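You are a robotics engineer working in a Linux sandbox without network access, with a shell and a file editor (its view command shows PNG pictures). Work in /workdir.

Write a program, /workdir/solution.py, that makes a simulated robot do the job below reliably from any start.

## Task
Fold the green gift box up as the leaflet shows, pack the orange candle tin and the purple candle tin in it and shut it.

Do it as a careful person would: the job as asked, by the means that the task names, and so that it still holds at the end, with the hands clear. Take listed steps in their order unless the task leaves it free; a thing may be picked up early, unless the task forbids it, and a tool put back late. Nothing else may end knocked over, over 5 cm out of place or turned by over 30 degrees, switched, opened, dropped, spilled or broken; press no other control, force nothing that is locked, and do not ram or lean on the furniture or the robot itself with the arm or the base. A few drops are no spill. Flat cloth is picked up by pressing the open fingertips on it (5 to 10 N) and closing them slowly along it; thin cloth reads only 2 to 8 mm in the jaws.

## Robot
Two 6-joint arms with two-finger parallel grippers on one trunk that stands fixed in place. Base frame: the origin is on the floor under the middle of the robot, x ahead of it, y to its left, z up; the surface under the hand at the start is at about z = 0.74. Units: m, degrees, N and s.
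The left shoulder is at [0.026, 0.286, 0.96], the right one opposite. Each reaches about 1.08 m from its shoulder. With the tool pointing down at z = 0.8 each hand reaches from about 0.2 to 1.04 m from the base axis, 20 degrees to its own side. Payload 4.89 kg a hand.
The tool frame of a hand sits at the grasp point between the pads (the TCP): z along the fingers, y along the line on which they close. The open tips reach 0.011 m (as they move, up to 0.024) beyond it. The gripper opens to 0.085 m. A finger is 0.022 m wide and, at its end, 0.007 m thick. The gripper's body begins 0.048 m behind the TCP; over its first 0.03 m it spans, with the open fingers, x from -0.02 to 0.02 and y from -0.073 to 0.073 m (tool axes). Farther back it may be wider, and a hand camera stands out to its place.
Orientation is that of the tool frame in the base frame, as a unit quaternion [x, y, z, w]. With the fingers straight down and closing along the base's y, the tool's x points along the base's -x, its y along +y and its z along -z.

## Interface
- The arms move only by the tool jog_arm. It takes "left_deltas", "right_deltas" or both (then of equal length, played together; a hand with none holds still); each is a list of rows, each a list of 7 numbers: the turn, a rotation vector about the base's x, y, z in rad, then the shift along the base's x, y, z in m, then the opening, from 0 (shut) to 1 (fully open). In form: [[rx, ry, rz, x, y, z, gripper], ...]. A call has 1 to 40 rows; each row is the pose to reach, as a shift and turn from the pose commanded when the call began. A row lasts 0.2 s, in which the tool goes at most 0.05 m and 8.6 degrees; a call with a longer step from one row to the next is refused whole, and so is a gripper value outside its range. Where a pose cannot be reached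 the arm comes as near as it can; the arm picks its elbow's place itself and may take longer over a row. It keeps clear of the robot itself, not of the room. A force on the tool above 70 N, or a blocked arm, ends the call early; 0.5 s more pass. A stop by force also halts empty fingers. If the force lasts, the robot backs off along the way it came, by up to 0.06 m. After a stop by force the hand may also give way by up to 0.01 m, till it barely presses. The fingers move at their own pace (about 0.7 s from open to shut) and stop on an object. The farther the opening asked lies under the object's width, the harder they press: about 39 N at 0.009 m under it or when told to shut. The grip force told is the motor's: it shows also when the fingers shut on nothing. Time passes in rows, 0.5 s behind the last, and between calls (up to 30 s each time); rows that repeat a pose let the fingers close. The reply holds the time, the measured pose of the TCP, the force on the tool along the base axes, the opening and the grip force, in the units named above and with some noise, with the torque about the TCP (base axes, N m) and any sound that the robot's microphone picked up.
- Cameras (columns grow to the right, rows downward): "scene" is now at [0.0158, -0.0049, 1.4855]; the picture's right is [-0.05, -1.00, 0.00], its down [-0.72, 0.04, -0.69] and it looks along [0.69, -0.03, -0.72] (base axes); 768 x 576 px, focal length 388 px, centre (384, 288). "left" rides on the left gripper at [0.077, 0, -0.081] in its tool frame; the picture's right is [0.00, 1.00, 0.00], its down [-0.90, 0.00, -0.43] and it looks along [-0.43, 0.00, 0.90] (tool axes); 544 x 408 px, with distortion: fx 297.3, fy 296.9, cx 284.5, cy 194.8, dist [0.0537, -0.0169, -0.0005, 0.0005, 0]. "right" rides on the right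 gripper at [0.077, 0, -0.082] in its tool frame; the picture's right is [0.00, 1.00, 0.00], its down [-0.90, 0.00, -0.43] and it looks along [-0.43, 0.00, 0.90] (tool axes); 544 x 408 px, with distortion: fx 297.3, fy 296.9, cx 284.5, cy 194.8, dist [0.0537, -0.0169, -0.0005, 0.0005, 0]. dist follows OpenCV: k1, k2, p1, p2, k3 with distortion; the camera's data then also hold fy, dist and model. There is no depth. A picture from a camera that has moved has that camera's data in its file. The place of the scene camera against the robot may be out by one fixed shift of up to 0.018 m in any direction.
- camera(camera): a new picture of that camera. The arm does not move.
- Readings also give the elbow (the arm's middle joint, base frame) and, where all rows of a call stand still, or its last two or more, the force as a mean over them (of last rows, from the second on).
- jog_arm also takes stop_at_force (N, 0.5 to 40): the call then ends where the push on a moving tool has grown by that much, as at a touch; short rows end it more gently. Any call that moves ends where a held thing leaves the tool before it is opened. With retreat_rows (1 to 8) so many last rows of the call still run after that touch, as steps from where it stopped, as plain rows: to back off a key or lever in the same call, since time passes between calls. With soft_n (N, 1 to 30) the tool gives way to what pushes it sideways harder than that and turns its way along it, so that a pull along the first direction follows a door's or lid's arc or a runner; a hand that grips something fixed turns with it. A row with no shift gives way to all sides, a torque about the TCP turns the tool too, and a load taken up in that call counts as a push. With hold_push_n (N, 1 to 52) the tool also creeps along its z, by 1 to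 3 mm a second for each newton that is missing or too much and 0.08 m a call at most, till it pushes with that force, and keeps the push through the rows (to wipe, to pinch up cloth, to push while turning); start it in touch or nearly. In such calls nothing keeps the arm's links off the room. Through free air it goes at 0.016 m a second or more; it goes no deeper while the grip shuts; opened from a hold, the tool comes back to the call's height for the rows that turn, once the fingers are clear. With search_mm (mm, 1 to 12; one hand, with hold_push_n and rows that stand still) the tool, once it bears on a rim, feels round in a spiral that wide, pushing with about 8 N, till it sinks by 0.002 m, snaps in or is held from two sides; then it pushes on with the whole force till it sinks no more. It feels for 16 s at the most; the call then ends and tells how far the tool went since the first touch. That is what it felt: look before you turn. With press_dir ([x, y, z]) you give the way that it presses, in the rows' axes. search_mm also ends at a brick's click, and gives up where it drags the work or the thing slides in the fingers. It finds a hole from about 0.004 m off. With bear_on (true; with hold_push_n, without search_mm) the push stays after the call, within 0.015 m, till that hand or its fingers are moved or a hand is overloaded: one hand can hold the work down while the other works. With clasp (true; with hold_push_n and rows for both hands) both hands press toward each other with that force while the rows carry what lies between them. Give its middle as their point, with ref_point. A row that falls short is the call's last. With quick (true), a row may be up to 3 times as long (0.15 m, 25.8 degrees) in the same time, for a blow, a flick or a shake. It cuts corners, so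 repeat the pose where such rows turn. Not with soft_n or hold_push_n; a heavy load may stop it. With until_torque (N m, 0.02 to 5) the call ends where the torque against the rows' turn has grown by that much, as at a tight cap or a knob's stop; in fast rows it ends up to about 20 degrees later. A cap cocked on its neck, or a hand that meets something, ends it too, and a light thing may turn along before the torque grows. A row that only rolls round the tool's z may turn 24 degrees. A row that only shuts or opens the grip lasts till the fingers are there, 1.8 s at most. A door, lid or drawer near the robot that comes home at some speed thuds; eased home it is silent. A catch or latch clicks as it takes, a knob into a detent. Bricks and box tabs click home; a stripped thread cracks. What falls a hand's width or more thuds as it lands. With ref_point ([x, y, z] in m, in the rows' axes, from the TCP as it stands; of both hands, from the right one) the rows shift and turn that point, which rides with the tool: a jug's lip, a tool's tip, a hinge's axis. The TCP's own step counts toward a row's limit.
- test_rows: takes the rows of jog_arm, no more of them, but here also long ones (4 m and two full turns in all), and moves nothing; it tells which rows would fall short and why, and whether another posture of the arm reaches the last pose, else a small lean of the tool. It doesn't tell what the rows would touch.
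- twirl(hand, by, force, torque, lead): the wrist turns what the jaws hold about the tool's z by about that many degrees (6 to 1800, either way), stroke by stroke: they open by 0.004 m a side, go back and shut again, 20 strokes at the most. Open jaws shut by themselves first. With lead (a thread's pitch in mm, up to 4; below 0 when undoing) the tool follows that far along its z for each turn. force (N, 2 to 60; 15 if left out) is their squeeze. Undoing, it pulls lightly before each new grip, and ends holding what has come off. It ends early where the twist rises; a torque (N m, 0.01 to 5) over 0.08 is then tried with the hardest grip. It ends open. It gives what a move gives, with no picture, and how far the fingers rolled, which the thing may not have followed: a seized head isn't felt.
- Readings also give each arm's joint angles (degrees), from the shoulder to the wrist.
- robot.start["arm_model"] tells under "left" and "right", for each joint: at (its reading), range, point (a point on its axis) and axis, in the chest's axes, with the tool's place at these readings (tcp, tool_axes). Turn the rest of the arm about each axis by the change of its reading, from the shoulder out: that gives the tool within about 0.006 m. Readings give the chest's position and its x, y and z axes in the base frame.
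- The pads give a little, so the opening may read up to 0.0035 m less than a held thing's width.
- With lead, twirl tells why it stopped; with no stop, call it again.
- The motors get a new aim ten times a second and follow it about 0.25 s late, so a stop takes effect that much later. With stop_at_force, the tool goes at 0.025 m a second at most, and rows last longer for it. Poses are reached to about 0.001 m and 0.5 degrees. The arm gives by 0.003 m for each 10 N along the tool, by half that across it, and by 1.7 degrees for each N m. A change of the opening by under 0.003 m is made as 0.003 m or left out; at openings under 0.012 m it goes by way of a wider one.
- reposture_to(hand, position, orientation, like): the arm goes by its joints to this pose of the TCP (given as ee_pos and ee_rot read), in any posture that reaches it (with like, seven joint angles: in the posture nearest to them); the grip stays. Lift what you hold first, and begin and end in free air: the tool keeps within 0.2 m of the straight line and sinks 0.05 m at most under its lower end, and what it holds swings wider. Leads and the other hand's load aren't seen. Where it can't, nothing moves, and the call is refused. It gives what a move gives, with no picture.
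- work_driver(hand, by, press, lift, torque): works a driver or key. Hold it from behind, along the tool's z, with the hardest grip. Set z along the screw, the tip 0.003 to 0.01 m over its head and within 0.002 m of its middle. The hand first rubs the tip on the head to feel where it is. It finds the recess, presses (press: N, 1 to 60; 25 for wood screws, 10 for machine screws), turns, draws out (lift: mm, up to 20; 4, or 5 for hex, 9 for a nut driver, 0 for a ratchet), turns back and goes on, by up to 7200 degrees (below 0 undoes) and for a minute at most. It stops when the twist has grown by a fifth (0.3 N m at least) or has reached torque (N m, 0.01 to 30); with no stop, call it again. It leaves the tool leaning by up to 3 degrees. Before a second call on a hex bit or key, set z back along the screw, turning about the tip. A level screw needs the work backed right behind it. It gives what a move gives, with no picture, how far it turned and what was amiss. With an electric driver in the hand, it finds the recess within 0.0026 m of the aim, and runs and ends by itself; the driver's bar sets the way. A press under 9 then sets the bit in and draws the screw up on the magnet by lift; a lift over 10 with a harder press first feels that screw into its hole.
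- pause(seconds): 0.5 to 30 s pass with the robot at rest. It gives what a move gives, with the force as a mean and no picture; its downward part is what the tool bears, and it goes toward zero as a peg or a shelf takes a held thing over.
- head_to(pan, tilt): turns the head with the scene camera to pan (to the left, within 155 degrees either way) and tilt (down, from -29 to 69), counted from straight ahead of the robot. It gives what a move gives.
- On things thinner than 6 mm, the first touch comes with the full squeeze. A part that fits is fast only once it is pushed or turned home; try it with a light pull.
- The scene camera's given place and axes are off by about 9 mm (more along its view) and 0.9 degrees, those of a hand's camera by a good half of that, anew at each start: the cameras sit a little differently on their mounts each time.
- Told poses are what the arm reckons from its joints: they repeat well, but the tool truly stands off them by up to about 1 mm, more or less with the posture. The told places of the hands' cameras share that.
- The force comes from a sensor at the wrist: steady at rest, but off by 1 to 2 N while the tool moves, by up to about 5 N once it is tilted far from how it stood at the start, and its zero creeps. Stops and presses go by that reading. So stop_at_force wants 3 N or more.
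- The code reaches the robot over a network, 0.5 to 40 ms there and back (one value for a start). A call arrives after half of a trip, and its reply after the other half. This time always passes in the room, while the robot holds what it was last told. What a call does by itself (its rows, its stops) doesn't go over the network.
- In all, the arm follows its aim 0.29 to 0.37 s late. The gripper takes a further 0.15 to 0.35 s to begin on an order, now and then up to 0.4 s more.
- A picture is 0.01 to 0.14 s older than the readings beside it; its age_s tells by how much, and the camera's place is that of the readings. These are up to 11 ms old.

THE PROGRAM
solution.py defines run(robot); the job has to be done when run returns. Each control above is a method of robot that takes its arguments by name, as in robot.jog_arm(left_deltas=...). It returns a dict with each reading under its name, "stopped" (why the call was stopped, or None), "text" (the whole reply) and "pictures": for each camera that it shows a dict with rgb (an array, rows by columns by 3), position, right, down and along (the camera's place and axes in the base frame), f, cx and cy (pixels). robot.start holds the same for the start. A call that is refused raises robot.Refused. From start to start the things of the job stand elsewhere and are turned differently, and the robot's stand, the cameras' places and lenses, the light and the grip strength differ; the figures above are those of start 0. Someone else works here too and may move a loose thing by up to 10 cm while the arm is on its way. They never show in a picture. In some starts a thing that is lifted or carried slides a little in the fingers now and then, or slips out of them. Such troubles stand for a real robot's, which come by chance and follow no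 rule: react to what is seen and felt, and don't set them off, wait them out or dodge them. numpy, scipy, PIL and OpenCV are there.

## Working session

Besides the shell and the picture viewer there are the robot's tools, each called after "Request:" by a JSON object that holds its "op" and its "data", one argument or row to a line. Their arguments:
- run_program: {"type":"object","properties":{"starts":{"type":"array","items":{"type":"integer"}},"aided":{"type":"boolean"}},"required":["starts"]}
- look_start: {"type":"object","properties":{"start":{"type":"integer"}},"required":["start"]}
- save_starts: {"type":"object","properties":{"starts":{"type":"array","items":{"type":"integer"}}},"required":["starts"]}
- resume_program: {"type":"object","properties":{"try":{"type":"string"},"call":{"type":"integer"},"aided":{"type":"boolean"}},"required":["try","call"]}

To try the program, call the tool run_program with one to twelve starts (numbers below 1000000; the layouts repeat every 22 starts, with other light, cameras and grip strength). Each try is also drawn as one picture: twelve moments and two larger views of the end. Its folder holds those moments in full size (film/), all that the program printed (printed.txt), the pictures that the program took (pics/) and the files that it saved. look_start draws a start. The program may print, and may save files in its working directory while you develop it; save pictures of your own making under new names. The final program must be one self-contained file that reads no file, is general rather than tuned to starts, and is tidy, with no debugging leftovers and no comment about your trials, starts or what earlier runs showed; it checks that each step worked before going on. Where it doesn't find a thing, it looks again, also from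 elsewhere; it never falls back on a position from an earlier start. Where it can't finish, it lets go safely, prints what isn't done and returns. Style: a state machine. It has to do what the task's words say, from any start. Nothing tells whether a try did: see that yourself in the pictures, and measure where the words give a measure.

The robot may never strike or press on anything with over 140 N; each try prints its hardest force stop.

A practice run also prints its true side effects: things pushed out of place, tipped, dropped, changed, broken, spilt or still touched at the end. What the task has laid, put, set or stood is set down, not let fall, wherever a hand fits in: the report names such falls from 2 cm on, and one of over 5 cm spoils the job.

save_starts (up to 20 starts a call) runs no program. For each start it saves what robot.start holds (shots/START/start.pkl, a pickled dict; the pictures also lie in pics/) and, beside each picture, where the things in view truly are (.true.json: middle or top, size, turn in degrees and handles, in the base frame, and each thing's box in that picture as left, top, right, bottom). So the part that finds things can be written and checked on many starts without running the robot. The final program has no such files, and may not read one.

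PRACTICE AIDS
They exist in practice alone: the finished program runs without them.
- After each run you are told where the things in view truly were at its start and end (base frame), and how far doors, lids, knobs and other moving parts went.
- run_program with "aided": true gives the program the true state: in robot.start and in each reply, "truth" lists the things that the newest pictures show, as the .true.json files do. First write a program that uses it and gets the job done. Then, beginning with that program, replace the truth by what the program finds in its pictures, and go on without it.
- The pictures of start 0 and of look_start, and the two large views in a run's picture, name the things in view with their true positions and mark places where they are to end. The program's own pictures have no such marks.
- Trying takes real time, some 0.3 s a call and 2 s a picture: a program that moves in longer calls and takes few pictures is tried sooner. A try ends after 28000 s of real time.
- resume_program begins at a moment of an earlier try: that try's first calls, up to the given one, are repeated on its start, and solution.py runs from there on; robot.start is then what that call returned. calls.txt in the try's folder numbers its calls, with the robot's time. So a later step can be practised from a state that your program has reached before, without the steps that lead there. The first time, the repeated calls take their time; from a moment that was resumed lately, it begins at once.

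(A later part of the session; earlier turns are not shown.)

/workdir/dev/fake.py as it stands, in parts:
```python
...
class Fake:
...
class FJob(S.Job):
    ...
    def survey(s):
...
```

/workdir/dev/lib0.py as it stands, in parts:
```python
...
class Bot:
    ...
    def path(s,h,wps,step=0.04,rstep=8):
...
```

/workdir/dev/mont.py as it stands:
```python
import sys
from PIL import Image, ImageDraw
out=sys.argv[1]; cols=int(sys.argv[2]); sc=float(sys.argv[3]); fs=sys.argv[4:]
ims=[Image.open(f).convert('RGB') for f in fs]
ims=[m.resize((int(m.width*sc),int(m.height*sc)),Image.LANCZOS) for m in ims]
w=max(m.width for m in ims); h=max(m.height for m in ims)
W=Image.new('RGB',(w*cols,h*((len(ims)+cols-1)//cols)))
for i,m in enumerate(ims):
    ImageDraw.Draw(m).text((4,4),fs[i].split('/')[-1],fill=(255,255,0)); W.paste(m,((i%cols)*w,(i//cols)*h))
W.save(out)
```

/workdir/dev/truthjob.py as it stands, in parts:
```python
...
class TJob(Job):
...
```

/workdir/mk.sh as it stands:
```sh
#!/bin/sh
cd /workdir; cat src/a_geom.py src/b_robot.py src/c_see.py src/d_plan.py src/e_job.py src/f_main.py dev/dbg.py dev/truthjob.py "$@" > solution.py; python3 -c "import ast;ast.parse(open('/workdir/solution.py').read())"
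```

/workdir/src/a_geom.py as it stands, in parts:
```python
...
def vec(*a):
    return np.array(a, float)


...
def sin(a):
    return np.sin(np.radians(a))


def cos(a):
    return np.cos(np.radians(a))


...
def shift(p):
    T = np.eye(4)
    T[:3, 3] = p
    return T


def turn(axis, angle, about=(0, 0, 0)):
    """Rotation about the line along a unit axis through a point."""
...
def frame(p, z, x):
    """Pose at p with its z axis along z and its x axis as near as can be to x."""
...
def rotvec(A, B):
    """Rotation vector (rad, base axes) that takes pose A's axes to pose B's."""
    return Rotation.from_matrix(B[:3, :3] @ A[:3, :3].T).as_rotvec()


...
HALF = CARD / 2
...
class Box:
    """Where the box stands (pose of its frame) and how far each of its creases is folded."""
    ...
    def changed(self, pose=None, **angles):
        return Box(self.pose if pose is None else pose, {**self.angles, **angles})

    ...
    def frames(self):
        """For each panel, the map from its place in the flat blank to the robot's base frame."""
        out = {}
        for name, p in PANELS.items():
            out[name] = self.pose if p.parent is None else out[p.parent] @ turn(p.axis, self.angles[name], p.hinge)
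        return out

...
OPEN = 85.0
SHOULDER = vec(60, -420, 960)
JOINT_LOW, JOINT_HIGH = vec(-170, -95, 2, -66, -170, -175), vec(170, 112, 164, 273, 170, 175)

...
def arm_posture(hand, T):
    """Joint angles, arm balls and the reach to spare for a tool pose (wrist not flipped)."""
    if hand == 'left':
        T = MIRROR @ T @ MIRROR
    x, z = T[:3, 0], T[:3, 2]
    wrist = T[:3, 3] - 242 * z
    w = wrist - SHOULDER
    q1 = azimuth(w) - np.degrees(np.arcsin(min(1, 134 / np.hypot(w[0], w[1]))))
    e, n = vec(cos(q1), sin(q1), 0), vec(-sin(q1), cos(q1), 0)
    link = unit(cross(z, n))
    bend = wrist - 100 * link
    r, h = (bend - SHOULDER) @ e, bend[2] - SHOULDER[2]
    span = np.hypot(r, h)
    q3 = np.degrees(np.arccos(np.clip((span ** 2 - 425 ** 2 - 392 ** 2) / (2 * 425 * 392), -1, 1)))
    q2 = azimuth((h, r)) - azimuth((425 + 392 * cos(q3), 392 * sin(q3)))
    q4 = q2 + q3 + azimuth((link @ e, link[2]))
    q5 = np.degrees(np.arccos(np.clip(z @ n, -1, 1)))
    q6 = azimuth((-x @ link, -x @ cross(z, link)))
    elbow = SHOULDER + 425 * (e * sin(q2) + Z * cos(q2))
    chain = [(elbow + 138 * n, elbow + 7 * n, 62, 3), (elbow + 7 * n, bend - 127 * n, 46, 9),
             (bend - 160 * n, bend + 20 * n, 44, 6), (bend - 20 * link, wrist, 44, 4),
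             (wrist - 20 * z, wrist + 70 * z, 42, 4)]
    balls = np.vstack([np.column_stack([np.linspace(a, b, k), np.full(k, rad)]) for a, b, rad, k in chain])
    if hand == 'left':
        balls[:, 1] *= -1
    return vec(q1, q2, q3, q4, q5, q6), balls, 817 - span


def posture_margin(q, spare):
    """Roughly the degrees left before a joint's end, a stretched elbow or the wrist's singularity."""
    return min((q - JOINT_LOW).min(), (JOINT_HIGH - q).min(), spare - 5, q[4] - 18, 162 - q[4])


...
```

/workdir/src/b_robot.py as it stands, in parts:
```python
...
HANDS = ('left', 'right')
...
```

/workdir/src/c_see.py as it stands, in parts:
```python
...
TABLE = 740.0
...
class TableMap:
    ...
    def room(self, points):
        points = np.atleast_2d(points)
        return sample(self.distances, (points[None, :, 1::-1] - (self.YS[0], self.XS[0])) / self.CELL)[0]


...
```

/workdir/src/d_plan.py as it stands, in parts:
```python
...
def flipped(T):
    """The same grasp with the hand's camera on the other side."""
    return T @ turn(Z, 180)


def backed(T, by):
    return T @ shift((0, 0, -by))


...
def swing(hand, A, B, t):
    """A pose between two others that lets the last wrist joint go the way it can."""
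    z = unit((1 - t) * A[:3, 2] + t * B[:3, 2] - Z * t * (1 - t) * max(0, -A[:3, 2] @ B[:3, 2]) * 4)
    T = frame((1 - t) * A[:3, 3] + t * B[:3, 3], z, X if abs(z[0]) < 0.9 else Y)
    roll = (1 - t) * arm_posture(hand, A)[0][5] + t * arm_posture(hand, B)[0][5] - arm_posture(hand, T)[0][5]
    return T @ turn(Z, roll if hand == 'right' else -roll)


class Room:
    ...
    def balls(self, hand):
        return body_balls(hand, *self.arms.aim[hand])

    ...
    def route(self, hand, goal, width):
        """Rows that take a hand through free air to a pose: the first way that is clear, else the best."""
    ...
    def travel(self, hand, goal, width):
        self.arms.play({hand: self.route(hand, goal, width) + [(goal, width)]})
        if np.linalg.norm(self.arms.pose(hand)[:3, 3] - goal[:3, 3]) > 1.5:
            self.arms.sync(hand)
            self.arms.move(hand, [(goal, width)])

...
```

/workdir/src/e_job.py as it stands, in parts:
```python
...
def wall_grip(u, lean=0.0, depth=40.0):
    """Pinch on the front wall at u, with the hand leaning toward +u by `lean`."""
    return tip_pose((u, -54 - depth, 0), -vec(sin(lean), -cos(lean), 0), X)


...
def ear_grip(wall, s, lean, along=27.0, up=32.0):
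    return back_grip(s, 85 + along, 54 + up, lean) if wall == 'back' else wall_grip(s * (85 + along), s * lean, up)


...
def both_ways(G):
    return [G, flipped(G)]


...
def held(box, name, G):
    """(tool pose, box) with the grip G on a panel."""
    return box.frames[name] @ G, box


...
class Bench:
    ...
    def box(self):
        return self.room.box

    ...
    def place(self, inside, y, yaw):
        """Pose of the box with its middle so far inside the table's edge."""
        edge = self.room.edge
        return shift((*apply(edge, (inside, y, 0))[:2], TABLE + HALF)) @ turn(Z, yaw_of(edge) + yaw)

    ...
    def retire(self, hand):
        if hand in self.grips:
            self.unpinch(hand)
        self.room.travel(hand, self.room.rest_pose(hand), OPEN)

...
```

Request:
{"op": "run_program", "data": {
  "starts": [0,5,2],
  "aided": true
}}

```text
start 0: the program ran to its end; ended at 143 s after 86 calls; force stops 0; side effects: none; picture: runs/056_start0/film.png
truly, at the start (base frame, m): green gift box middle [0.752, -0.037, 0.741], turned -53.0 degrees; candle tin middle [0.816, 0.269, 0.751], turned -140.0 degrees; green gift box inside top [0.755, -0.035, 0.743], turned -53.0 degrees; candle tin middle [0.738, -0.296, 0.751], turned -2.0 degrees; green gift box left inner wall middle [0.635, 0.119, 0.741], turned to 0.0 degrees (shut 90.0, open 0.0); green gift box left wall top middle [0.656, 0.09, 0.741], turned to 0.0 degrees (shut 90.0, open 0.0); green gift box left outer wall middle [0.679, 0.061, 0.741], turned to -0.0 degrees (shut 90.0, open 0.0); green gift box left front ear middle [0.617, -0.001, 0.741], turned to -0.0 degrees (shut 90.0, open 0.0); green gift box left back ear middle [0.755, 0.102, 0.741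], turned to 0.0 degrees (shut 90.0, open 0.0); dome nut middle [0.675, -0.605, 0.758], turned -90.0 degrees; new cartridge middle [0.773, -0.585, 0.774], turned -90.0 degrees; green gift box right front ear middle [0.748, -0.176, 0.741], turned to -0.0 degrees (shut 90.0, open 0.0); green gift box front wall middle [0.682, -0.089, 0.741], turned to 0.0 degrees (shut 90.0, open 0.0); green gift box left lid wing middle [0.83, 0.148, 0.741], turned to 0.0 degrees (shut 90.0, open 0.0); furred cartridge middle [0.863, -0.585, 0.774], turned -90.0 degrees; green gift box right inner wall middle [0.868, -0.193, 0.741], turned to 0.0 degrees (shut 90.0, open 0.0)
truly, at the end (base frame, m): green gift box middle [0.632, 0.0, 0.742], turned -85.0 degrees; candle tin middle [0.828, 0.282, 0.751], turned -140.0 degrees; green gift box inside top [0.636, 0.0, 0.743], turned -85.0 degrees; candle tin middle [0.738, -0.296, 0.751], turned -2.0 degrees; green gift box left front ear middle [0.537, 0.101, 0.742], turned to 0.1 degrees (shut 90.0, open 0.0); green gift box front wall middle [0.545, -0.008, 0.742], turned to 0.1 degrees (shut 90.0, open 0.0); green gift box left outer wall middle [0.621, 0.122, 0.742], turned to 0.0 degrees (shut 90.0, open 0.0); green gift box left wall top middle [0.618, 0.158, 0.742], turned to 0.0 degrees (shut 90.0, open 0.0); green gift box left inner wall middle [0.615, 0.194, 0.742], turned to 0.0 degrees (shut 90.0, open 0.0); green gift box right front ear middle [0.556, -0.116, 0.742], turned to 0.1 degrees (shut 90.0, open 0.0); green gift box left back ear middle [0.708, 0.116, 0.742], turned to 0.2 degrees (shut 90.0, open 0.0); green gift box back wall middle [0.719, 0.008, 0.742], turned to -0.0 degrees (shut 90.0, open 0.0); green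 gift box right outer wall middle [0.642, -0.121, 0.742], turned to 0.0 degrees (shut 90.0, open 0.0); green gift box right wall top middle [0.646, -0.158, 0.742], turned to 0.2 degrees (shut 90.0, open 0.0); green gift box right back ear middle [0.727, -0.101, 0.742], turned to 0.1 degrees (shut 90.0, open 0.0); green gift box right inner wall middle [0.649, -0.194, 0.742], turned to 0.0 degrees (shut 90.0, open 0.0)
truly, parts that move: green gift box left inner wall turns from 90 (shut) to 0 (open) degrees: 0 at the start, 0 to 0 on the way, 0 at the end; green gift box left wall top turns from 90 (shut) to 0 (open) degrees: 0 at the start, 0 to 0 on the way, 0 at the end; green gift box left outer wall turns from 90 (shut) to 0 (open) degrees: -0 at the start, -0 to -0 on the way, 0 at the end; green gift box left front ear turns from 90 (shut) to 0 (open) degrees: -0 at the start, -0 to 0.1 on the way, 0.1 at the end; green gift box left back ear turns from 90 (shut) to 0 (open) degrees: 0 at the start, 0 to 0.2 on the way, 0.2 at the end; green gift box right front ear turns from 90 (shut) to 0 (open) degrees: -0 at the start, -0 to 0.1 on the way, 0.1 at the end; green gift box front wall turns from 90 (shut) to 0 (open) degrees: 0 at the start, 0 to 0.1 on the way, 0.1 at the end; green gift box left lid wing turns from 90 (shut) to 0 (open) degrees: 0 at the start, 0 to 0.1 on the way, 0.1 at the end
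== SURVEY after call 0 t 0.0
survey found 0.99 (array([-0.1,  0.9]), '0.0') {'scene': array([10.9,  0.8, -0.9, -0.5,  0.6,  0.7]), 'left': array([-2.4,  2.5,  7.3, -0.6, -0.1,  0.1]), 'right': array([-1.3, -1.4,  5.7, -0.4,  0.3,  0.3])}
   tin orange scene True [815.9 268.5] [-0.1 -0.5]
   tin purple scene True [ 736.6 -295.1] [-1.4  0.9]
== PLACE after call 24 t 46.1
   tin orange left True [814.8 270.3] [-1.2  1.3]
29 tin l[-209  233    8] F[0 0 1] w54 |  @752,-37,741 y-53 t0 
32 set l[-212  251    8] F[0 1 1] w54 |  @752,-37,741 y-53 t0 stopped in row 5 (left
39 look |  @752,-37,741 y-53 t0
43 slid l[  0   0 -19] F[1 2 8] w87 |  @648,-14,741 y-71 t0 
   !! 44 79.1 stopped in row 3 (left hand): the held thing left the tool; the commanded pose is now the measured one
51 look |  @647,-14,742 y-71 t0
56 look |  @647,-14,742 y-71 t0
60 slid l[122   4   0] F[ 0  9 21] w84 |  @643,-6,742 y-82 t0 
   !! 61 104.3 stopped in row 3 (left hand): the held thing left the tool; the commanded pose is now the measured one
69 look |  @639,-6,742 y-82 t0
73 look |  @639,-6,742 y-82 t0
77 slid l[  0   0 -22] F[ 4  6 17] w88 |  @632,0,741 y-85 t0 
   !! 78 131.6 stopped in row 3 (left hand): the held thing left the tool; the commanded pose is now the measured one
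85 look |  @632,0,742 y-85 t0
== FRONT after call 85 t 139.7
TROUBLE a hand did not get where it was sent ['run', 'fold_front', 'pinch', 'approach', 'travel', 'play']
end l[ -90 -140   86] F[-2  1  2] w50 r[ 317 -104  343] F[ 1 -1  2] w85 |  @632,0,742 y-85 t0

start 5: the program ran to its end; ended at 157 s after 77 calls; force stops 0; side effects: none; picture: runs/056_start5/film.png
truly, at the start (base frame, m): green gift box middle [0.754, -0.139, 0.741], turned -66.0 degrees; candle tin middle [0.773, 0.304, 0.751], turned -176.0 degrees; green gift box inside top [0.758, -0.137, 0.743], turned -66.0 degrees; candle tin middle [0.984, -0.43, 0.751], turned 29.0 degrees; green gift box left inner wall middle [0.675, 0.04, 0.741], turned to 0.0 degrees (shut 90.0, open 0.0); green gift box left wall top middle [0.69, 0.007, 0.741], turned to 0.0 degrees (shut 90.0, open 0.0); green gift box left front ear middle [0.631, -0.074, 0.741], turned to -0.0 degrees (shut 90.0, open 0.0); green gift box left outer wall middle [0.705, -0.027, 0.741], turned to -0.0 degrees (shut 90.0, open 0.0); green gift box left back ear middle [0.789, -0.004, 0.741], turned to 0.0 degrees (shut 90.0, open 0.0)
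truly, at the end (base frame, m): green gift box middle [0.723, -0.057, 0.741], turned 33.0 degrees; candle tin middle [0.773, 0.304, 0.751], turned -176.0 degrees; green gift box inside top [0.721, -0.054, 0.743], turned 33.0 degrees; candle tin middle [0.984, -0.43, 0.751], turned 29.0 degrees; green gift box tuck flap middle [0.668, 0.028, 0.938], turned to 0.0 degrees (shut 90.0, open 0.0); green gift box left lid wing middle [0.593, -0.044, 0.858], turned to 0.1 degrees (shut 90.0, open 0.0); green gift box left front ear middle [0.664, -0.166, 0.773], turned to -8.2 degrees (shut 90.0, open 0.0); green gift box left inner wall middle [0.559, -0.163, 0.742], turned to -0.0 degrees (shut 90.0, open 0.0); green gift box left wall top middle [0.589, -0.143, 0.742], turned to -0.0 degrees (shut 90.0, open 0.0); green gift box right lid wing middle [0.764, 0.066, 0.858], turned to 0.2 degrees (shut 90.0, open 0.0); green gift box left outer wall middle [0.62, -0.123, 0.742], turned to 0.2 degrees (shut 90.0, open 0.0); green gift box lid middle [0.679, 0.011, 0.858], turned to -0.6 degrees (shut 90.0, open 0.0); green gift box left back ear middle [0.598, -0.065, 0.773], turned to 1.4 degrees (shut 90.0, open 0.0); green gift box front wall middle [0.753, -0.105, 0.775], turned to 85.4 degrees (shut 90.0, open 0.0)
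truly, parts that move: green gift box left inner wall turns from 90 (shut) to 0 (open) degrees: 0 at the start, 0 to 0 on the way, -0 at the end; green gift box left wall top turns from 90 (shut) to 0 (open) degrees: 0 at the start, 0 to 0.1 on the way, -0 at the end; green gift box left front ear turns from 90 (shut) to 0 (open) degrees: -0 at the start, -19.9 to 0.1 on the way, -8.2 at the end; green gift box left outer wall turns from 90 (shut) to 0 (open) degrees: -0 at the start, -0 to 0.8 on the way, 0.2 at the end; green gift box left back ear turns from 90 (shut) to 0 (open) degrees: 0 at the start, -1.1 to 1.8 on the way, 1.4 at the end; green gift box front wall turns from 90 (shut) to 0 (open) degrees: 0 at the start, 0 to 145.3 on the way, 85.4 at the end; green gift box back wall turns from 90 (shut) to 0 (open) degrees: -0 at the start, -0.2 to 134.9 on the way, 77 at the end; green gift box left lid wing turns from 90 (shut) to 0 (open) degrees: 0 at the start, 0 to 0.1 on the way, 0.1 at the end
== SURVEY after call 0 t 0.0
survey found 0.99 (array([0.7, 1.1]), '-0.3') {'scene': array([-5.6, -7.9, -3.9, -0.3,  0.4,  0.4]), 'left': array([ 0.9, -4.9,  2. , -0.4,  0.4, -0. ]), 'right': array([-1.4, -0.2, 17. ,  0.1, -0.2, -0.1])}
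   tin orange scene True [775.4 305.6] [2.4 1.6]
   tin purple scene True [ 984.6 -427.6] [0.6 2.4]
== PLACE after call 24 t 46.7
28 look |  @754,-139,741 y-66 t0
   !! 32 62.4 stopped in row 17 (left hand): the held thing left the tool; the commanded pose is now the measured one
34 slid l[0 0 0] F[ 0 -1 15] w82 |  @683,-30,741 y-84 t0 
   !! 35 65.9 stopped in row 3 (left hand): the held thing left the tool; the commanded pose is now the measured one
42 look |  @682,-29,742 y-84 t0
== FRONT after call 42 t 74.6
46 look |  @682,-29,742 y-84 t0
48 pinch l[-30 -95   9] F[-4  2 -1] w3 | front10 @684,-29,742 y-84 t1 
49 carried l[-30 -67  43] F[-2  0  1] w3 | front70 @694,-17,742 y-53 t1 
51 crease l[-30 -17  27] F[ 2 -2  4] w3 | back1 front145 feL-20 feR-20 @693,-18,743 y-52 t1 
== BACK after call 52 t 105.2
53 carried l[-30 -55  44] F[-1  1  0] w3 | front88 feL-8 feR-8 @722,-55,742 y34 t0 
61 look | front86 feL-8 @722,-55,742 y34 t0
65 look | front86 feL-8 @722,-55,742 y34 t0
67 pinch l[-106   84    7] F[3 2 0] w3 | back10 front86 feL-8 @723,-55,742 y35 t1 
69 crease l[-107   33   22] F[2 1 2] w3 | back135 front86 beL-1 feL-8 @721,-53,744 y35 t1 
77 look | front85 beL1 feL-8 @723,-57,741 y33 t0
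== EARS after call 77 t 157.1
TROUBLE no clear way for the left hand ['run', 'fold_ears', 'hold_front', 'pinch', 'approach', 'travel', 'route']
end l[ 73 410 347] F[0 0 0] w85 r[-281 -142  342] F[ 0 -1  0] w85 | front85 beL1 feL-8 @723,-57,741 y33 t0

start 2: the program ran to its end; ended at 38 s after 19 calls; force stops 0; side effects: none; picture: runs/056_start2/film.png
truly, at the start (base frame, m): green gift box middle [0.822, 0.108, 0.741], turned 41.0 degrees; candle tin middle [0.776, 0.449, 0.751], turned 50.0 degrees; green gift box inside top [0.819, 0.111, 0.743], turned 41.0 degrees; candle tin middle [0.706, -0.179, 0.751], turned 64.0 degrees; green gift box left inner wall middle [0.675, -0.02, 0.741], turned to 0.0 degrees (shut 90.0, open 0.0); green gift box left wall top middle [0.702, 0.004, 0.741], turned to 0.0 degrees (shut 90.0, open 0.0); green gift box left outer wall middle [0.73, 0.028, 0.741], turned to -0.0 degrees (shut 90.0, open 0.0); green gift box left front ear middle [0.796, -0.028, 0.741], turned to -0.0 degrees (shut 90.0, open 0.0); green gift box left back ear middle [0.683, 0.102, 0.741], turned to 0.0 degrees (shut 90.0, open 0.0)
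truly, at the end (base frame, m): green gift box middle [0.822, 0.108, 0.741], turned 41.0 degrees; candle tin middle [0.776, 0.449, 0.751], turned 50.0 degrees; green gift box inside top [0.819, 0.111, 0.743], turned 41.0 degrees; candle tin middle [0.706, -0.179, 0.751], turned 64.0 degrees; green gift box left back ear middle [0.683, 0.102, 0.741], turned to 0.0 degrees (shut 90.0, open 0.0); green gift box back wall middle [0.764, 0.174, 0.741], turned to -0.0 degrees (shut 90.0, open 0.0); green gift box left outer wall middle [0.73, 0.028, 0.741], turned to -0.0 degrees (shut 90.0, open 0.0); green gift box left lid wing middle [0.631, 0.172, 0.741], turned to 0.0 degrees (shut 90.0, open 0.0); green gift box left wall top middle [0.702, 0.004, 0.741], turned to 0.0 degrees (shut 90.0, open 0.0); green gift box lid middle [0.707, 0.239, 0.741], turned to -0.0 degrees (shut 90.0, open 0.0); green gift box left inner wall middle [0.675, -0.02, 0.741], turned to 0.0 degrees (shut 90.0, open 0.0); green gift box left front ear middle [0.796, -0.028, 0.741], turned to -0.0 degrees (shut 90.0, open 0.0); green gift box front wall middle [0.879, 0.043, 0.741], turned to 0.0 degrees (shut 90.0, open 0.0); green gift box right back ear middle [0.847, 0.245, 0.741], turned to 0.0 degrees (shut 90.0, open 0.0); green gift box tuck flap middle [0.653, 0.301, 0.741], turned to -0.0 degrees (shut 90.0, open 0.0); green gift box right lid wing middle [0.784, 0.306, 0.741], turned to 0.0 degrees (shut 90.0, open 0.0)
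truly, parts that move: green gift box left inner wall turns from 90 (shut) to 0 (open) degrees: 0 at the start, 0 to 0 on the way, 0 at the end; green gift box left wall top turns from 90 (shut) to 0 (open) degrees: 0 at the start, 0 to 0 on the way, 0 at the end; green gift box left outer wall turns from 90 (shut) to 0 (open) degrees: -0 at the start, -0 to -0 on the way, -0 at the end; green gift box left front ear turns from 90 (shut) to 0 (open) degrees: -0 at the start, -0 to -0 on the way, -0 at the end; green gift box left back ear turns from 90 (shut) to 0 (open) degrees: 0 at the start, 0 to 0 on the way, 0 at the end; green gift box tuck flap turns from 90 (shut) to 0 (open) degrees: -0 at the start, -0 to -0 on the way, -0 at the end; green gift box lid turns from 90 (shut) to 0 (open) degrees: -0 at the start, -0 to -0 on the way, -0 at the end; green gift box back wall turns from 90 (shut) to 0 (open) degrees: -0 at the start, -0 to -0 on the way, -0 at the end
== SURVEY after call 0 t 0.0
TROUBLE a hand did not get where it was sent ['run', 'survey', 'travel', 'play']
end l[-10 346 338] F[1 0 0] w85 r[-69  83 293] F[ 0 -1  0] w85 |  @822,108,741 y41 t0
```

```bash
cd /workdir; ls -d runs/* | tail -3
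```

```text
runs/056_start0
runs/056_start2
runs/056_start5
```

```bash
cd /workdir; ls runs/056_start0/film runs/056_start2/film; python3 dev/mont.py /tmp/m.png 2 0.9 runs/056_start0/film/$(ls runs/056_start0/film | tail -1) runs/056_start2/film/$(ls runs/056_start2/film | tail -1); tail -3 runs/056_start0/calls.txt runs/056_start2/calls.txt; grep -rh -A6 "test_rows" runs/*/printed.txt | head -20; grep -l test_rows runs/*/solution.py | head
```

```text
runs/056_start0/film:
00_0s.png
01_6s.png
02_26s.png
03_39s.png
04_52s.png
05_64s.png
06_86s.png
07_94s.png
08_103s.png
09_114s.png
10_139s.png
11_143s.png

runs/056_start2/film:
00_0s.png
01_6s.png
02_6s.png
03_6s.png
04_13s.png
05_13s.png
06_21s.png
07_21s.png
08_30s.png
09_38s.png
10_38s.png
11_38s.png
runs/011_start11/solution.pytail: option used in invalid context -- 3
```

View /tmp/m.png

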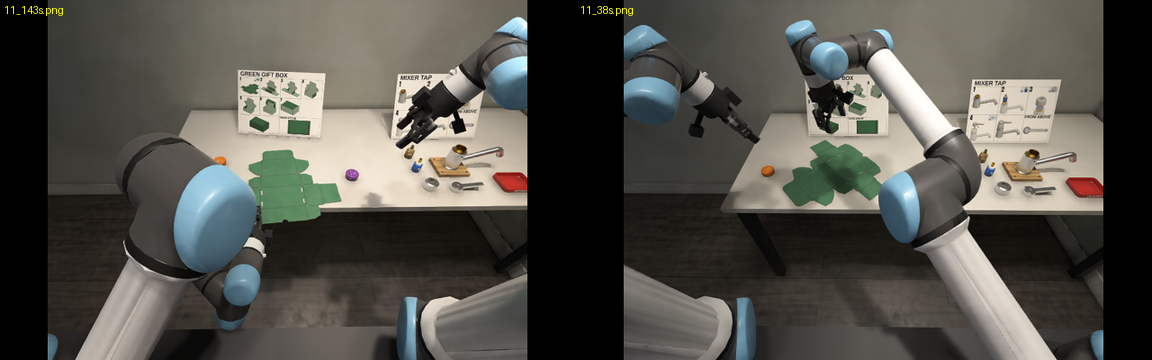

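```bash
cd /workdir; cat > dev/x2.py <<'E'
def run(robot):
    J=TJob(robot); R=J.room; A=J.arms
    R.box=Box(shift((632,0,TABLE+HALF))@turn(Z,-85)); R.edge=shift((576,0,TABLE))
    for h in HANDS: J.retire(h)
    def test(hand,rows):
        T0=A.aim[hand][0]
        d=[[*rotvec(T0,T).tolist(),*((T[:3,3]-T0[:3,3])/1000).tolist(),w/OPEN] for T,w in rows]
        r=robot.test_rows(**{hand+'_deltas':d}); return r
    first=True
    for hand,u,lean,begin in (('left',-30,0,12),('left',-30,0,18),('left',-30,-15,12),('left',-30,15,12),('right',30,0,12),('right',30,15,25)):
      for fl,G in enumerate(both_ways(wall_grip(u,lean,42))):
        if fl==0 and not(hand=='right' and lean==15): continue
        T=backed(R.box.changed(front=begin).frames['front']@G,70)
        try: rows=R.route(hand,T,50)
        except Trouble as e: print(e); continue
        r=test(hand,rows[:40])
        if first: print(r.keys()); first=False
        print(hand,u,lean,begin,fl,len(rows),np.round(arm_posture(hand,T)[0]).astype(int),r['text'][:420].replace('\n',' / '))
    G=flipped(wall_grip(-30,0,42)); T=backed(R.box.changed(front=12).frames['front']@G,70); rows=R.route('left',T,50)
    print(*[np.round(arm_posture('left',t)[0]).astype(int) for t,_ in rows[::2]])
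    try: R.travel('left',T,50)
    except Trouble: print(A.reply['left_joint angles'],[l for l in A.reply['text'].split('\n') if ':' not in l[:22]])
E
./mk.sh dev/x2.py
```

```text
(no output)
```

Request:
{"op": "run_program", "data": {
  "starts": [0]
}}

```text
start 0: the program ran to its end; ended at 11 s after 10 calls; force stops 0; side effects: none; picture: runs/057_start0/film.png
truly, at the start (base frame, m): green gift box middle [0.752, -0.037, 0.741], turned -53.0 degrees; candle tin middle [0.816, 0.269, 0.751], turned -140.0 degrees; green gift box inside top [0.755, -0.035, 0.743], turned -53.0 degrees; candle tin middle [0.738, -0.296, 0.751], turned -2.0 degrees; green gift box left inner wall middle [0.635, 0.119, 0.741], turned to 0.0 degrees (shut 90.0, open 0.0); green gift box left wall top middle [0.656, 0.09, 0.741], turned to 0.0 degrees (shut 90.0, open 0.0); green gift box left outer wall middle [0.679, 0.061, 0.741], turned to -0.0 degrees (shut 90.0, open 0.0); green gift box left front ear middle [0.617, -0.001, 0.741], turned to -0.0 degrees (shut 90.0, open 0.0); green gift box left back ear middle [0.755, 0.102, 0.741], turned to 0.0 degrees (shut 90.0, open 0.0); dome nut middle [0.675, -0.605, 0.758], turned -90.0 degrees; new cartridge middle [0.773, -0.585, 0.774], turned -90.0 degrees; green gift box right front ear middle [0.748, -0.176, 0.741], turned to -0.0 degrees (shut 90.0, open 0.0); green gift box front wall middle [0.682, -0.089, 0.741], turned to 0.0 degrees (shut 90.0, open 0.0); green gift box left lid wing middle [0.83, 0.148, 0.741], turned to 0.0 degrees (shut 90.0, open 0.0); furred cartridge middle [0.863, -0.585, 0.774], turned -90.0 degrees; green gift box right inner wall middle [0.868, -0.193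, 0.741], turned to 0.0 degrees (shut 90.0, open 0.0)
truly, at the end (base frame, m): green gift box middle [0.752, -0.037, 0.741], turned -53.0 degrees; candle tin middle [0.816, 0.269, 0.751], turned -140.0 degrees; green gift box inside top [0.755, -0.035, 0.743], turned -53.0 degrees; candle tin middle [0.738, -0.296, 0.751], turned -2.0 degrees; green gift box left front ear middle [0.617, -0.001, 0.741], turned to -0.0 degrees (shut 90.0, open 0.0); green gift box left inner wall middle [0.635, 0.119, 0.741], turned to 0.0 degrees (shut 90.0, open 0.0); green gift box left wall top middle [0.656, 0.09, 0.741], turned to 0.0 degrees (shut 90.0, open 0.0); green gift box left outer wall middle [0.679, 0.061, 0.741], turned to -0.0 degrees (shut 90.0, open 0.0); green gift box front wall middle [0.682, -0.089, 0.741], turned to 0.0 degrees (shut 90.0, open 0.0); green gift box left back ear middle [0.755, 0.102, 0.741], turned to 0.0 degrees (shut 90.0, open 0.0); green gift box back wall middle [0.822, 0.015, 0.741], turned to -0.0 degrees (shut 90.0, open 0.0); green gift box left lid wing middle [0.83, 0.148, 0.741], turned to 0.0 degrees (shut 90.0, open 0.0); green gift box right front ear middle [0.748, -0.176, 0.741], turned to -0.0 degrees (shut 90.0, open 0.0); green gift box right outer wall middle [0.825, -0.135, 0.741], turned to -0.0 degrees (shut 90.0, open 0.0); green gift box lid middle [0.891, 0.067, 0.741], turned to -0.0 degrees (shut 90.0, open 0.0)
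truly, parts that move: green gift box left inner wall turns from 90 (shut) to 0 (open) degrees: 0 at the start, 0 to 0 on the way, 0 at the end; green gift box left wall top turns from 90 (shut) to 0 (open) degrees: 0 at the start, 0 to 0 on the way, 0 at the end; green gift box left outer wall turns from 90 (shut) to 0 (open) degrees: -0 at the start, -0 to -0 on the way, -0 at the end; green gift box left front ear turns from 90 (shut) to 0 (open) degrees: -0 at the start, -0 to -0 on the way, -0 at the end; green gift box left back ear turns from 90 (shut) to 0 (open) degrees: 0 at the start, 0 to 0 on the way, 0 at the end; green gift box right front ear turns from 90 (shut) to 0 (open) degrees: -0 at the start, -0 to -0 on the way, -0 at the end; green gift box front wall turns from 90 (shut) to 0 (open) degrees: 0 at the start, 0 to 0 on the way, 0 at the end; green gift box left lid wing turns from 90 (shut) to 0 (open) degrees: 0 at the start, 0 to 0 on the way, 0 at the end
dict_keys(['stopped', 'text', 'left hand would fall short', 'pictures'])
left -30 0 12 1 15 [ 54  68 112 248 147 -71] left hand would fall short: row 13, 14, 15 (row 13: the arm would meet the robot's body; short by 0.009 m and 1.0 degrees; no clear posture reaches the last pose from here; it does with the tool turned by [-3.0, 30.0, 0.0] degrees about the base axes)
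left -30 0 18 1 13 [ 53  61 117 237 143 -64] left hand would fall short: row 12, 13 (row 12: the arm would meet the robot's body; short by 0.022 m and 3.0 degrees; no clear posture reaches the last pose from here; it does with the tool turned by [-3.0, 30.0, 0.0] degrees about the base axes)
left -30 -15 12 1 22 [ 45  70 121 267 124 -79] left hand would fall short: row 21, 22 (row 21: the arm would meet the robot's body; short by 0.032 m and 7.0 degrees; no clear posture reaches the last pose from here; it does with the tool turned by [-3.0, 0.0, -15.0] degrees about the base axes)
left -30 15 12 1 16 [ 58  66 105 216 163 -50] left hand would fall short: row 15, 16 (row 15: the arm would meet the robot's body; short by 0.043 m and 6.0 degrees; no clear posture reaches the last pose from here; it does with the tool turned by [-1.0, 10.0, 11.0] degrees about the base axes)
right 30 0 12 1 33 [ 46  69 120 264 130 100] right hand would fall short: row 28, 29, 30, 31, 32, 33 (row 28: the arm would meet the robot's body; short by 0.003 m and 1.0 degrees; no clear posture reaches the last pose from here; it does with the tool turned by [3.0, 0.0, 15.0] degrees about the base axes)
right 30 15 25 0 10 [ 30  58 136 260  98 -80] every row is in reach
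right 30 15 25 1 24 [ 30  58 136 260  98 100] every row is in reach
[-16  -9 117 115  62 -88] [ -9 -11 130 140  65 -85] [ -4  -8 137 160  69 -83] [  4  -1 143 181  76 -82] [ 12  10 145 202  86 -80] [ 26  30 143 228 104 -78] [ 43  52 130 244 128 -74] [ 54  68 112 248 147 -71]
[40.8, 49.7, 0.0, 132.4, 242.9, 125.5, -74.5] ["left hand out of reach, approached as far as the arm can: row 13 (row 13: the arm would meet the robot's body; short by 0.009 m and 1.0 degrees)", "left joints allow a turn about the tool's z of: [100.0, -250.0]"]
```

```bash
cd /workdir; cat > dev/x3.py <<'E'
def run(robot):
    J=TJob(robot); R=J.room; A=J.arms
    R.box=Box(shift((632,0,TABLE+HALF))@turn(Z,-85))
    for h in HANDS: J.retire(h)
    rng=np.random.default_rng(0); out=[]
    hand='left'; T0=A.aim[hand][0]
    R.travel(hand,frame((600,150,900),vec(1,-.3,-.9),vec(0,1,0)),50); T0=A.aim[hand][0]
    for k in range(150):
        el=rng.uniform(8,70); az=rng.uniform(-45,25); y=rng.uniform(-150,330); z=rng.choice([760,760,800,900,1050])
        T=frame((640,y,z),vec(cos(el)*cos(az),cos(el)*sin(az),-sin(el)),vec(0,1,0))
        if posture_margin(*arm_posture(hand,T)[::2])<0: continue
        rows=[swing(hand,T0,T,t) for t in (.25,.5,.75,1)]+[shift((-10*i,0,0))@T for i in range(1,37)]
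        d=[[*rotvec(T0,t).tolist(),*((t[:3,3]-T0[:3,3])/1000).tolist(),.6] for t in rows]
        r=robot.test_rows(left_deltas=d); m=re.search(r'\(row (\d+): ([^;)]*)',r['text'])
        out.append((rows,int(m.group(1)) if m else None,m.group(2) if m else ''))
    pickle.dump(out,open('probe.pkl','wb')); print(Counter(o[2] for o in out))
E
./mk.sh dev/x3.py
```

```text
(no output)
```

Request:
{"op": "run_program", "data": {
  "starts": [0],
  "aided": true
}}

```text
start 0: the program ran to its end; ended at 15 s after 153 calls; force stops 0; side effects: none; picture: runs/058_start0/film.png
truly, at the start (base frame, m): green gift box middle [0.752, -0.037, 0.741], turned -53.0 degrees; candle tin middle [0.816, 0.269, 0.751], turned -140.0 degrees; green gift box inside top [0.755, -0.035, 0.743], turned -53.0 degrees; candle tin middle [0.738, -0.296, 0.751], turned -2.0 degrees; green gift box left inner wall middle [0.635, 0.119, 0.741], turned to 0.0 degrees (shut 90.0, open 0.0); green gift box left wall top middle [0.656, 0.09, 0.741], turned to 0.0 degrees (shut 90.0, open 0.0); green gift box left outer wall middle [0.679, 0.061, 0.741], turned to -0.0 degrees (shut 90.0, open 0.0); green gift box left front ear middle [0.617, -0.001, 0.741], turned to -0.0 degrees (shut 90.0, open 0.0); green gift box left back ear middle [0.755, 0.102, 0.741], turned to 0.0 degrees (shut 90.0, open 0.0); dome nut middle [0.675, -0.605, 0.758], turned -90.0 degrees; new cartridge middle [0.773, -0.585, 0.774], turned -90.0 degrees; green gift box right front ear middle [0.748, -0.176, 0.741], turned to -0.0 degrees (shut 90.0, open 0.0); green gift box front wall middle [0.682, -0.089, 0.741], turned to 0.0 degrees (shut 90.0, open 0.0); green gift box left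 lid wing middle [0.83, 0.148, 0.741], turned to 0.0 degrees (shut 90.0, open 0.0); furred cartridge middle [0.863, -0.585, 0.774], turned -90.0 degrees; green gift box right inner wall middle [0.868, -0.193, 0.741], turned to 0.0 degrees (shut 90.0, open 0.0)
truly, at the end (base frame, m): green gift box middle [0.752, -0.037, 0.741], turned -53.0 degrees; candle tin middle [0.816, 0.269, 0.751], turned -140.0 degrees; green gift box inside top [0.755, -0.035, 0.743], turned -53.0 degrees; candle tin middle [0.738, -0.296, 0.751], turned -2.0 degrees; green gift box left inner wall middle [0.635, 0.119, 0.741], turned to 0.0 degrees (shut 90.0, open 0.0); green gift box left wall top middle [0.656, 0.09, 0.741], turned to 0.0 degrees (shut 90.0, open 0.0); green gift box left outer wall middle [0.679, 0.061, 0.741], turned to -0.0 degrees (shut 90.0, open 0.0); green gift box left front ear middle [0.617, -0.001, 0.741], turned to -0.0 degrees (shut 90.0, open 0.0); green gift box left back ear middle [0.755, 0.102, 0.741], turned to 0.0 degrees (shut 90.0, open 0.0); green gift box left lid wing middle [0.83, 0.148, 0.741], turned to 0.0 degrees (shut 90.0, open 0.0); green gift box front wall middle [0.682, -0.089, 0.741], turned to 0.0 degrees (shut 90.0, open 0.0); green gift box back wall middle [0.822, 0.015, 0.741], turned to -0.0 degrees (shut 90.0, open 0.0); green gift box lid middle [0.891, 0.067, 0.741], turned to -0.0 degrees (shut 90.0, open 0.0); green gift box right front ear middle [0.748, -0.176, 0.741], turned to -0.0 degrees (shut 90.0, open 0.0); green gift box tuck flap middle [0.956, 0.116, 0.741], turned to -0.0 degrees (shut 90.0, open 0.0); green gift box right back ear middle [0.886, -0.073, 0.741], turned to 0.0 degrees (shut 90.0, open 0.0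)
truly, parts that move: green gift box left inner wall turns from 90 (shut) to 0 (open) degrees: 0 at the start, 0 to 0 on the way, 0 at the end; green gift box left wall top turns from 90 (shut) to 0 (open) degrees: 0 at the start, 0 to 0 on the way, 0 at the end; green gift box left outer wall turns from 90 (shut) to 0 (open) degrees: -0 at the start, -0 to -0 on the way, -0 at the end; green gift box left front ear turns from 90 (shut) to 0 (open) degrees: -0 at the start, -0 to -0 on the way, -0 at the end; green gift box left back ear turns from 90 (shut) to 0 (open) degrees: 0 at the start, 0 to 0 on the way, 0 at the end; green gift box right front ear turns from 90 (shut) to 0 (open) degrees: -0 at the start, -0 to -0 on the way, -0 at the end; green gift box front wall turns from 90 (shut) to 0 (open) degrees: 0 at the start, 0 to 0 on the way, 0 at the end; green gift box left lid wing turns from 90 (shut) to 0 (open) degrees: 0 at the start, 0 to 0 on the way, 0 at the end
Counter({'': 72, "the arm would meet the robot's body": 65, 'joint 4 at its end (1 is at the shoulder': 11, 'the arm would meet the other arm': 2})
```

```bash
cd /workdir; cat > dev/h4.py <<'E'
import sys,glob; sys.path.insert(0,'/workdir/dev')
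from fake import *
from fake import S
globals().update({k:v for k,v in S.__dict__.items() if not k.startswith('__')})
D=pickle.load(open(sorted(glob.glob('/workdir/runs/*/probe.pkl'))[-1],'rb'))
L=[]
for rows,n,why_ in D:
    if n and n>5 and 'body' in why_:
        T=rows[n-1]; q,b,_=arm_posture('left',T); i=np.argmin(np.hypot(b[12:,0],b[12:,1]*0)-b[12:,3])+12
        j=np.argmin(np.hypot(b[:,0],b[:,1])-b[:,3])
        L.append((b[i,1],'minx ball %d %s edge %.0f | minr ball %d %s r %.0f q %s'%(i,np.round(b[i,:3]).astype(int),b[i,0]-b[i,3],j,np.round(b[j,:3]).astype(int),np.hypot(*b[j,:2])-b[j,3],np.round(q[:5]).astype(int))))
for l in sorted(L)[::2]: print(l[1])
print(len(L))
E
python3 dev/h4.py
```

```text
minx ball 17 [175 -61 843] edge 131 | minr ball 0 [ 121   57 1214] r 72 q [ 58  53 108 180 150]
minx ball 17 [174 -31 850] edge 130 | minr ball 0 [ 127   68 1227] r 82 q [ 57  51 113 206 120]
minx ball 17 [194  28 810] edge 150 | minr ball 0 [ 184   64 1200] r 133 q [ 49  56 119 231 105]
minx ball 17 [190  58 775] edge 146 | minr ball 17 [190  58 775] r 155 q [ 47  61 122 237 156]
minx ball 17 [186  93 737] edge 142 | minr ball 17 [186  93 737] r 164 q [ 43  68 124 258 136]
minx ball 17 [200 107 765] edge 156 | minr ball 17 [200 107 765] r 183 q [ 39  63 127 243 146]
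minx ball 17 [ 60 152 866] edge 16 | minr ball 0 [ 127   84 1247] r 90 q [ 55  48 146 234 113]
minx ball 17 [184 155 848] edge 140 | minr ball 17 [184 155 848] r 197 q [ 33  50 141 245 117]
minx ball 18 [173 175 841] edge 129 | minr ball 17 [174 150 854] r 185 q [ 35  49 141 229 125]
minx ball 18 [192 205 820] edge 148 | minr ball 17 [193 182 837] r 221 q [ 26  54 144 255 112]
minx ball 17 [  59  219 1034] edge 15 | minr ball 22 [ 123  179 1102] r 175 q [ 40  -7 159 184 115]
minx ball 17 [ 141  235 1005] edge 97 | minr ball 0 [  50  279 1384] r 221 q [ 17   4 161 243  96]
minx ball 18 [ 92 239 981] edge 48 | minr ball 17 [ 92 215 996] r 190 q [ 33   9 160 215  91]
minx ball 18 [140 256 935] edge 96 | minr ball 17 [147 234 950] r 232 q [ 17  27 161 239 124]
minx ball 18 [157 266 932] edge 113 | minr ball 17 [171 243 940] r 253 q [ 11  31 160 215  89]
minx ball 18 [164 267 868] edge 120 | minr ball 17 [176 245 881] r 258 q [  9  51 157 248  81]
minx ball 18 [158 269 930] edge 114 | minr ball 17 [173 246 938] r 257 q [  9  32 161 216  77]
minx ball 18 [165 271 946] edge 121 | minr ball 17 [179 249 957] r 263 q [  8  24 161 216  90]
minx ball 18 [174 273 966] edge 130 | minr ball 0 [ 171  269 1366] r 257 q [  6  17 160 201  76]
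minx ball 18 [174 281 984] edge 130 | minr ball 0 [ 130  279 1378] r 246 q [  2  10 161 191  85]
minx ball 18 [205 286 811] edge 161 | minr ball 17 [215 266 828] r 298 q [  0  64 151 273  62]
minx ball 18 [189 288 876] edge 145 | minr ball 17 [205 268 888] r 293 q [ -1  49 158 245  97]
minx ball 18 [191 297 943] edge 147 | minr ball 17 [210 279 954] r 305 q [ -5  26 161 219  88]
minx ball 18 [197 300 944] edge 153 | minr ball 17 [218 282 951] r 312 q [ -6  27 160 206  75]
minx ball 12 [  37  435 1261] edge -7 | minr ball 0 [-157   75 1143] r 112 q [-38 -64 137  80  68]
minx ball 12 [184 463 909] edge 140 | minr ball 17 [207 284 909] r 308 q [ -8  45 161 231  62]
minx ball 12 [195 464 895] edge 151 | minr ball 17 [219 286 895] r 316 q [ -8  48 159 242  81]
minx ball 12 [  71  465 1138] edge 27 | minr ball 0 [-109   86 1203] r 77 q [-42 -55 155 125  37]
minx ball 12 [203 470 961] edge 159 | minr ball 17 [232 292 961] r 329 q [ -9  22 159 196  73]
minx ball 12 [  92  474 1102] edge 48 | minr ball 0 [-111  135 1259] r 113 q [-34 -45 159 151  36]
minx ball 12 [186 479 989] edge 142 | minr ball 0 [ 172  306 1377] r 289 q [-14  11 161 217  69]
minx ball 12 [177 490 930] edge 133 | minr ball 17 [238 320 930] r 355 q [-20  36 161 251  50]
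minx ball 12 [208 500 801] edge 164 | minr ball 17 [268 330 801] r 381 q [-19  68 148 270  36]
65
```

```bash
cd /workdir; cat > dev/h5.py <<'E'
import sys,glob; sys.path.insert(0,'/workdir/dev')
from fake import *
from fake import S
globals().update({k:v for k,v in S.__dict__.items() if not k.startswith('__')})
D=pickle.load(open(sorted(glob.glob('/workdir/runs/*/probe.pkl'))[-1],'rb'))
def feats(T):
    q,b,_=arm_posture('left',T); w=b[12:]
    return (w[:,0]-w[:,3]).min(), np.hypot(*b[0,:2])-b[0,3], q[2]
# all feasible rows and first failing rows
F=[];Bd=[]
for rows,n,why_ in D:
    last=(n-1) if n else len(rows)
    F+=[feats(T) for T in rows[3:last]]
    if n and n>4 and 'body' in why_: Bd.append(feats(rows[n-1]))
F=np.array(F);Bd=np.array(Bd)
for x0,e0,q0 in ((165,135,155),(160,135,158),(157,135,159),(150,130,160)):
    m=lambda A:np.minimum(np.minimum(A[:,0]-x0,A[:,1]-e0),q0-A[:,2])
    print(x0,e0,q0,'bad not caught',np.round(np.sort(m(Bd))[-4:]),'good rejected',(m(F)<0).mean())
print(np.round(Bd[(Bd[:,2]<150)&(Bd[:,1]>135)]))
print(np.round(Bd[(Bd[:,0]>160)|(Bd[:,1]<140)&(Bd[:,0]>120)]))
E
python3 dev/h5.py
```

```text
165 135 155 bad not caught [-1.  2.  3.  6.] good rejected 0.3668997668997669
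160 135 158 bad not caught [4. 5. 6. 9.] good rejected 0.34825174825174826
157 135 159 bad not caught [ 6.  7.  7. 10.] good rejected 0.34032634032634035
150 130 160 bad not caught [ 8.  9. 11. 12.] good rejected 0.31445221445221444
[[145. 274. 131.]
 [142. 197. 124.]
 [171. 486. 149.]
 [150. 174. 130.]
 [146. 160. 122.]
 [153. 422. 150.]
 [142. 249. 143.]
 [143. 215. 123.]
 [141. 147. 117.]
 [125. 293. 150.]
 [155. 299. 136.]
 [156. 215. 127.]
 [164. 574. 148.]
 [150. 231. 135.]
 [148. 276. 144.]
 [140. 225. 141.]
 [129. 208. 141.]]
[[140.  86. 109.]
 [150. 133. 119.]
 [171. 486. 149.]
 [161. 461. 151.]
 [161. 485. 155.]
 [148.  98. 111.]
 [131.  72. 108.]
 [171. 473. 153.]
 [130.  82. 113.]
 [176. 475. 152.]
 [164. 574. 148.]]
```

```bash
cd /workdir; python3 - <<'E'
p='src/a_geom.py'; s=open(p).read()
def rep(a,b):
    global s
    assert a in s, a
    s=s.replace(a,b)
rep('''"""Joint angles, arm balls and the reach to spare for a tool pose (wrist not flipped)."""''','''"""Joint angles, arm balls, and the room left to the end of the reach or the robot's body (wrist not flipped)."""''')
rep('''    if hand == 'left':
        balls[:, 1] *= -1
    return vec(q1, q2, q3, q4, q5, q6), balls, 817 - span
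''','''    if hand == 'left':
        balls[:, 1] *= -1
    to_trunk = np.maximum(balls[12:, 0] - balls[12:, 3] - 155, balls[12:, 2] - 1020).min()
    to_head = np.hypot(*balls[0, :2]) - 165
    return vec(q1, q2, q3, q4, q5, q6), balls, min(812 - span, to_trunk, to_head)
''')
rep('''    """Roughly the degrees left before a joint's end, a stretched elbow or the wrist's singularity."""
    return min((q - JOINT_LOW).min(), (JOINT_HIGH - q).min(), spare - 5, q[4] - 18, 162 - q[4])''','''    """Roughly the degrees or mm left before a joint's end, the end of the room or the wrist's singularity."""
    return min((q - JOINT_LOW).min(), (JOINT_HIGH - q).min(), spare, q[4] - 18, 162 - q[4])''')
rep("vec(170, 112, 164, 273, 170, 175)","vec(170, 112, 158, 273, 170, 175)")
open(p,'w').write(s)
E
./mk.sh; cat > dev/h6.py <<'E'
import sys; sys.path.insert(0,'/workdir/dev')
from fake import *
from fake import S
globals().update({k:v for k,v in S.__dict__.items() if not k.startswith('__')})
def det(h,T):
    q,b,sp=arm_posture(h,T); return 'q4 %d q5 %d sp %d'%(273-q[3],162-q[4],sp)
for i in (10,):
    J=FJob(Fake(i)); J.survey(); J.room.things=np.zeros((0,4)); R=J.room
    for y in (0,120,-100):
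     for yaw in (-90,-110,-70):
      for begin in (12,18):
          b=Box(J.place(62,y,yaw),dict(front=begin)); G=flipped(wall_grip(-30,0,42)); T=backed(b.frames['front']@G,36)
          print(y,yaw,begin,'left:',det('left',T))
    P=J.back_pose
    for ru in (0,40,70): T=backed(held(Box(P,dict(back=12)),'backearL',ear_grip('back',-1,47,21,30))[0],ru); print('back',ru,det('left',T))
E
python3 dev/h6.py
```

```text
0 -90 12 left: q4 17 q5 27 sp 13
0 -90 18 left: q4 26 q5 29 sp 14
0 -110 12 left: q4 -1 q5 66 sp 55
0 -110 18 left: q4 6 q5 66 sp 54
0 -70 12 left: q4 55 q5 1 sp 7
0 -70 18 left: q4 67 q5 5 sp 4
120 -90 12 left: q4 -2 q5 41 sp 17
120 -90 18 left: q4 5 q5 43 sp 17
120 -110 12 left: q4 -17 q5 90 sp 56
120 -110 18 left: q4 -9 q5 89 sp 52
120 -70 12 left: q4 29 q5 8 sp 15
120 -70 18 left: q4 40 q5 12 sp 13
-100 -90 12 left: q4 33 q5 19 sp 11
-100 -90 18 left: q4 43 q5 22 sp 12
-100 -110 12 left: q4 12 q5 52 sp 52
-100 -110 18 left: q4 20 q5 53 sp 53
-100 -70 12 left: q4 79 q5 -2 sp -28
-100 -70 18 left: q4 89 q5 2 sp -29
back 0 q4 19 q5 32 sp 48
back 40 q4 16 q5 29 sp 9
back 70 q4 15 q5 26 sp -20
```

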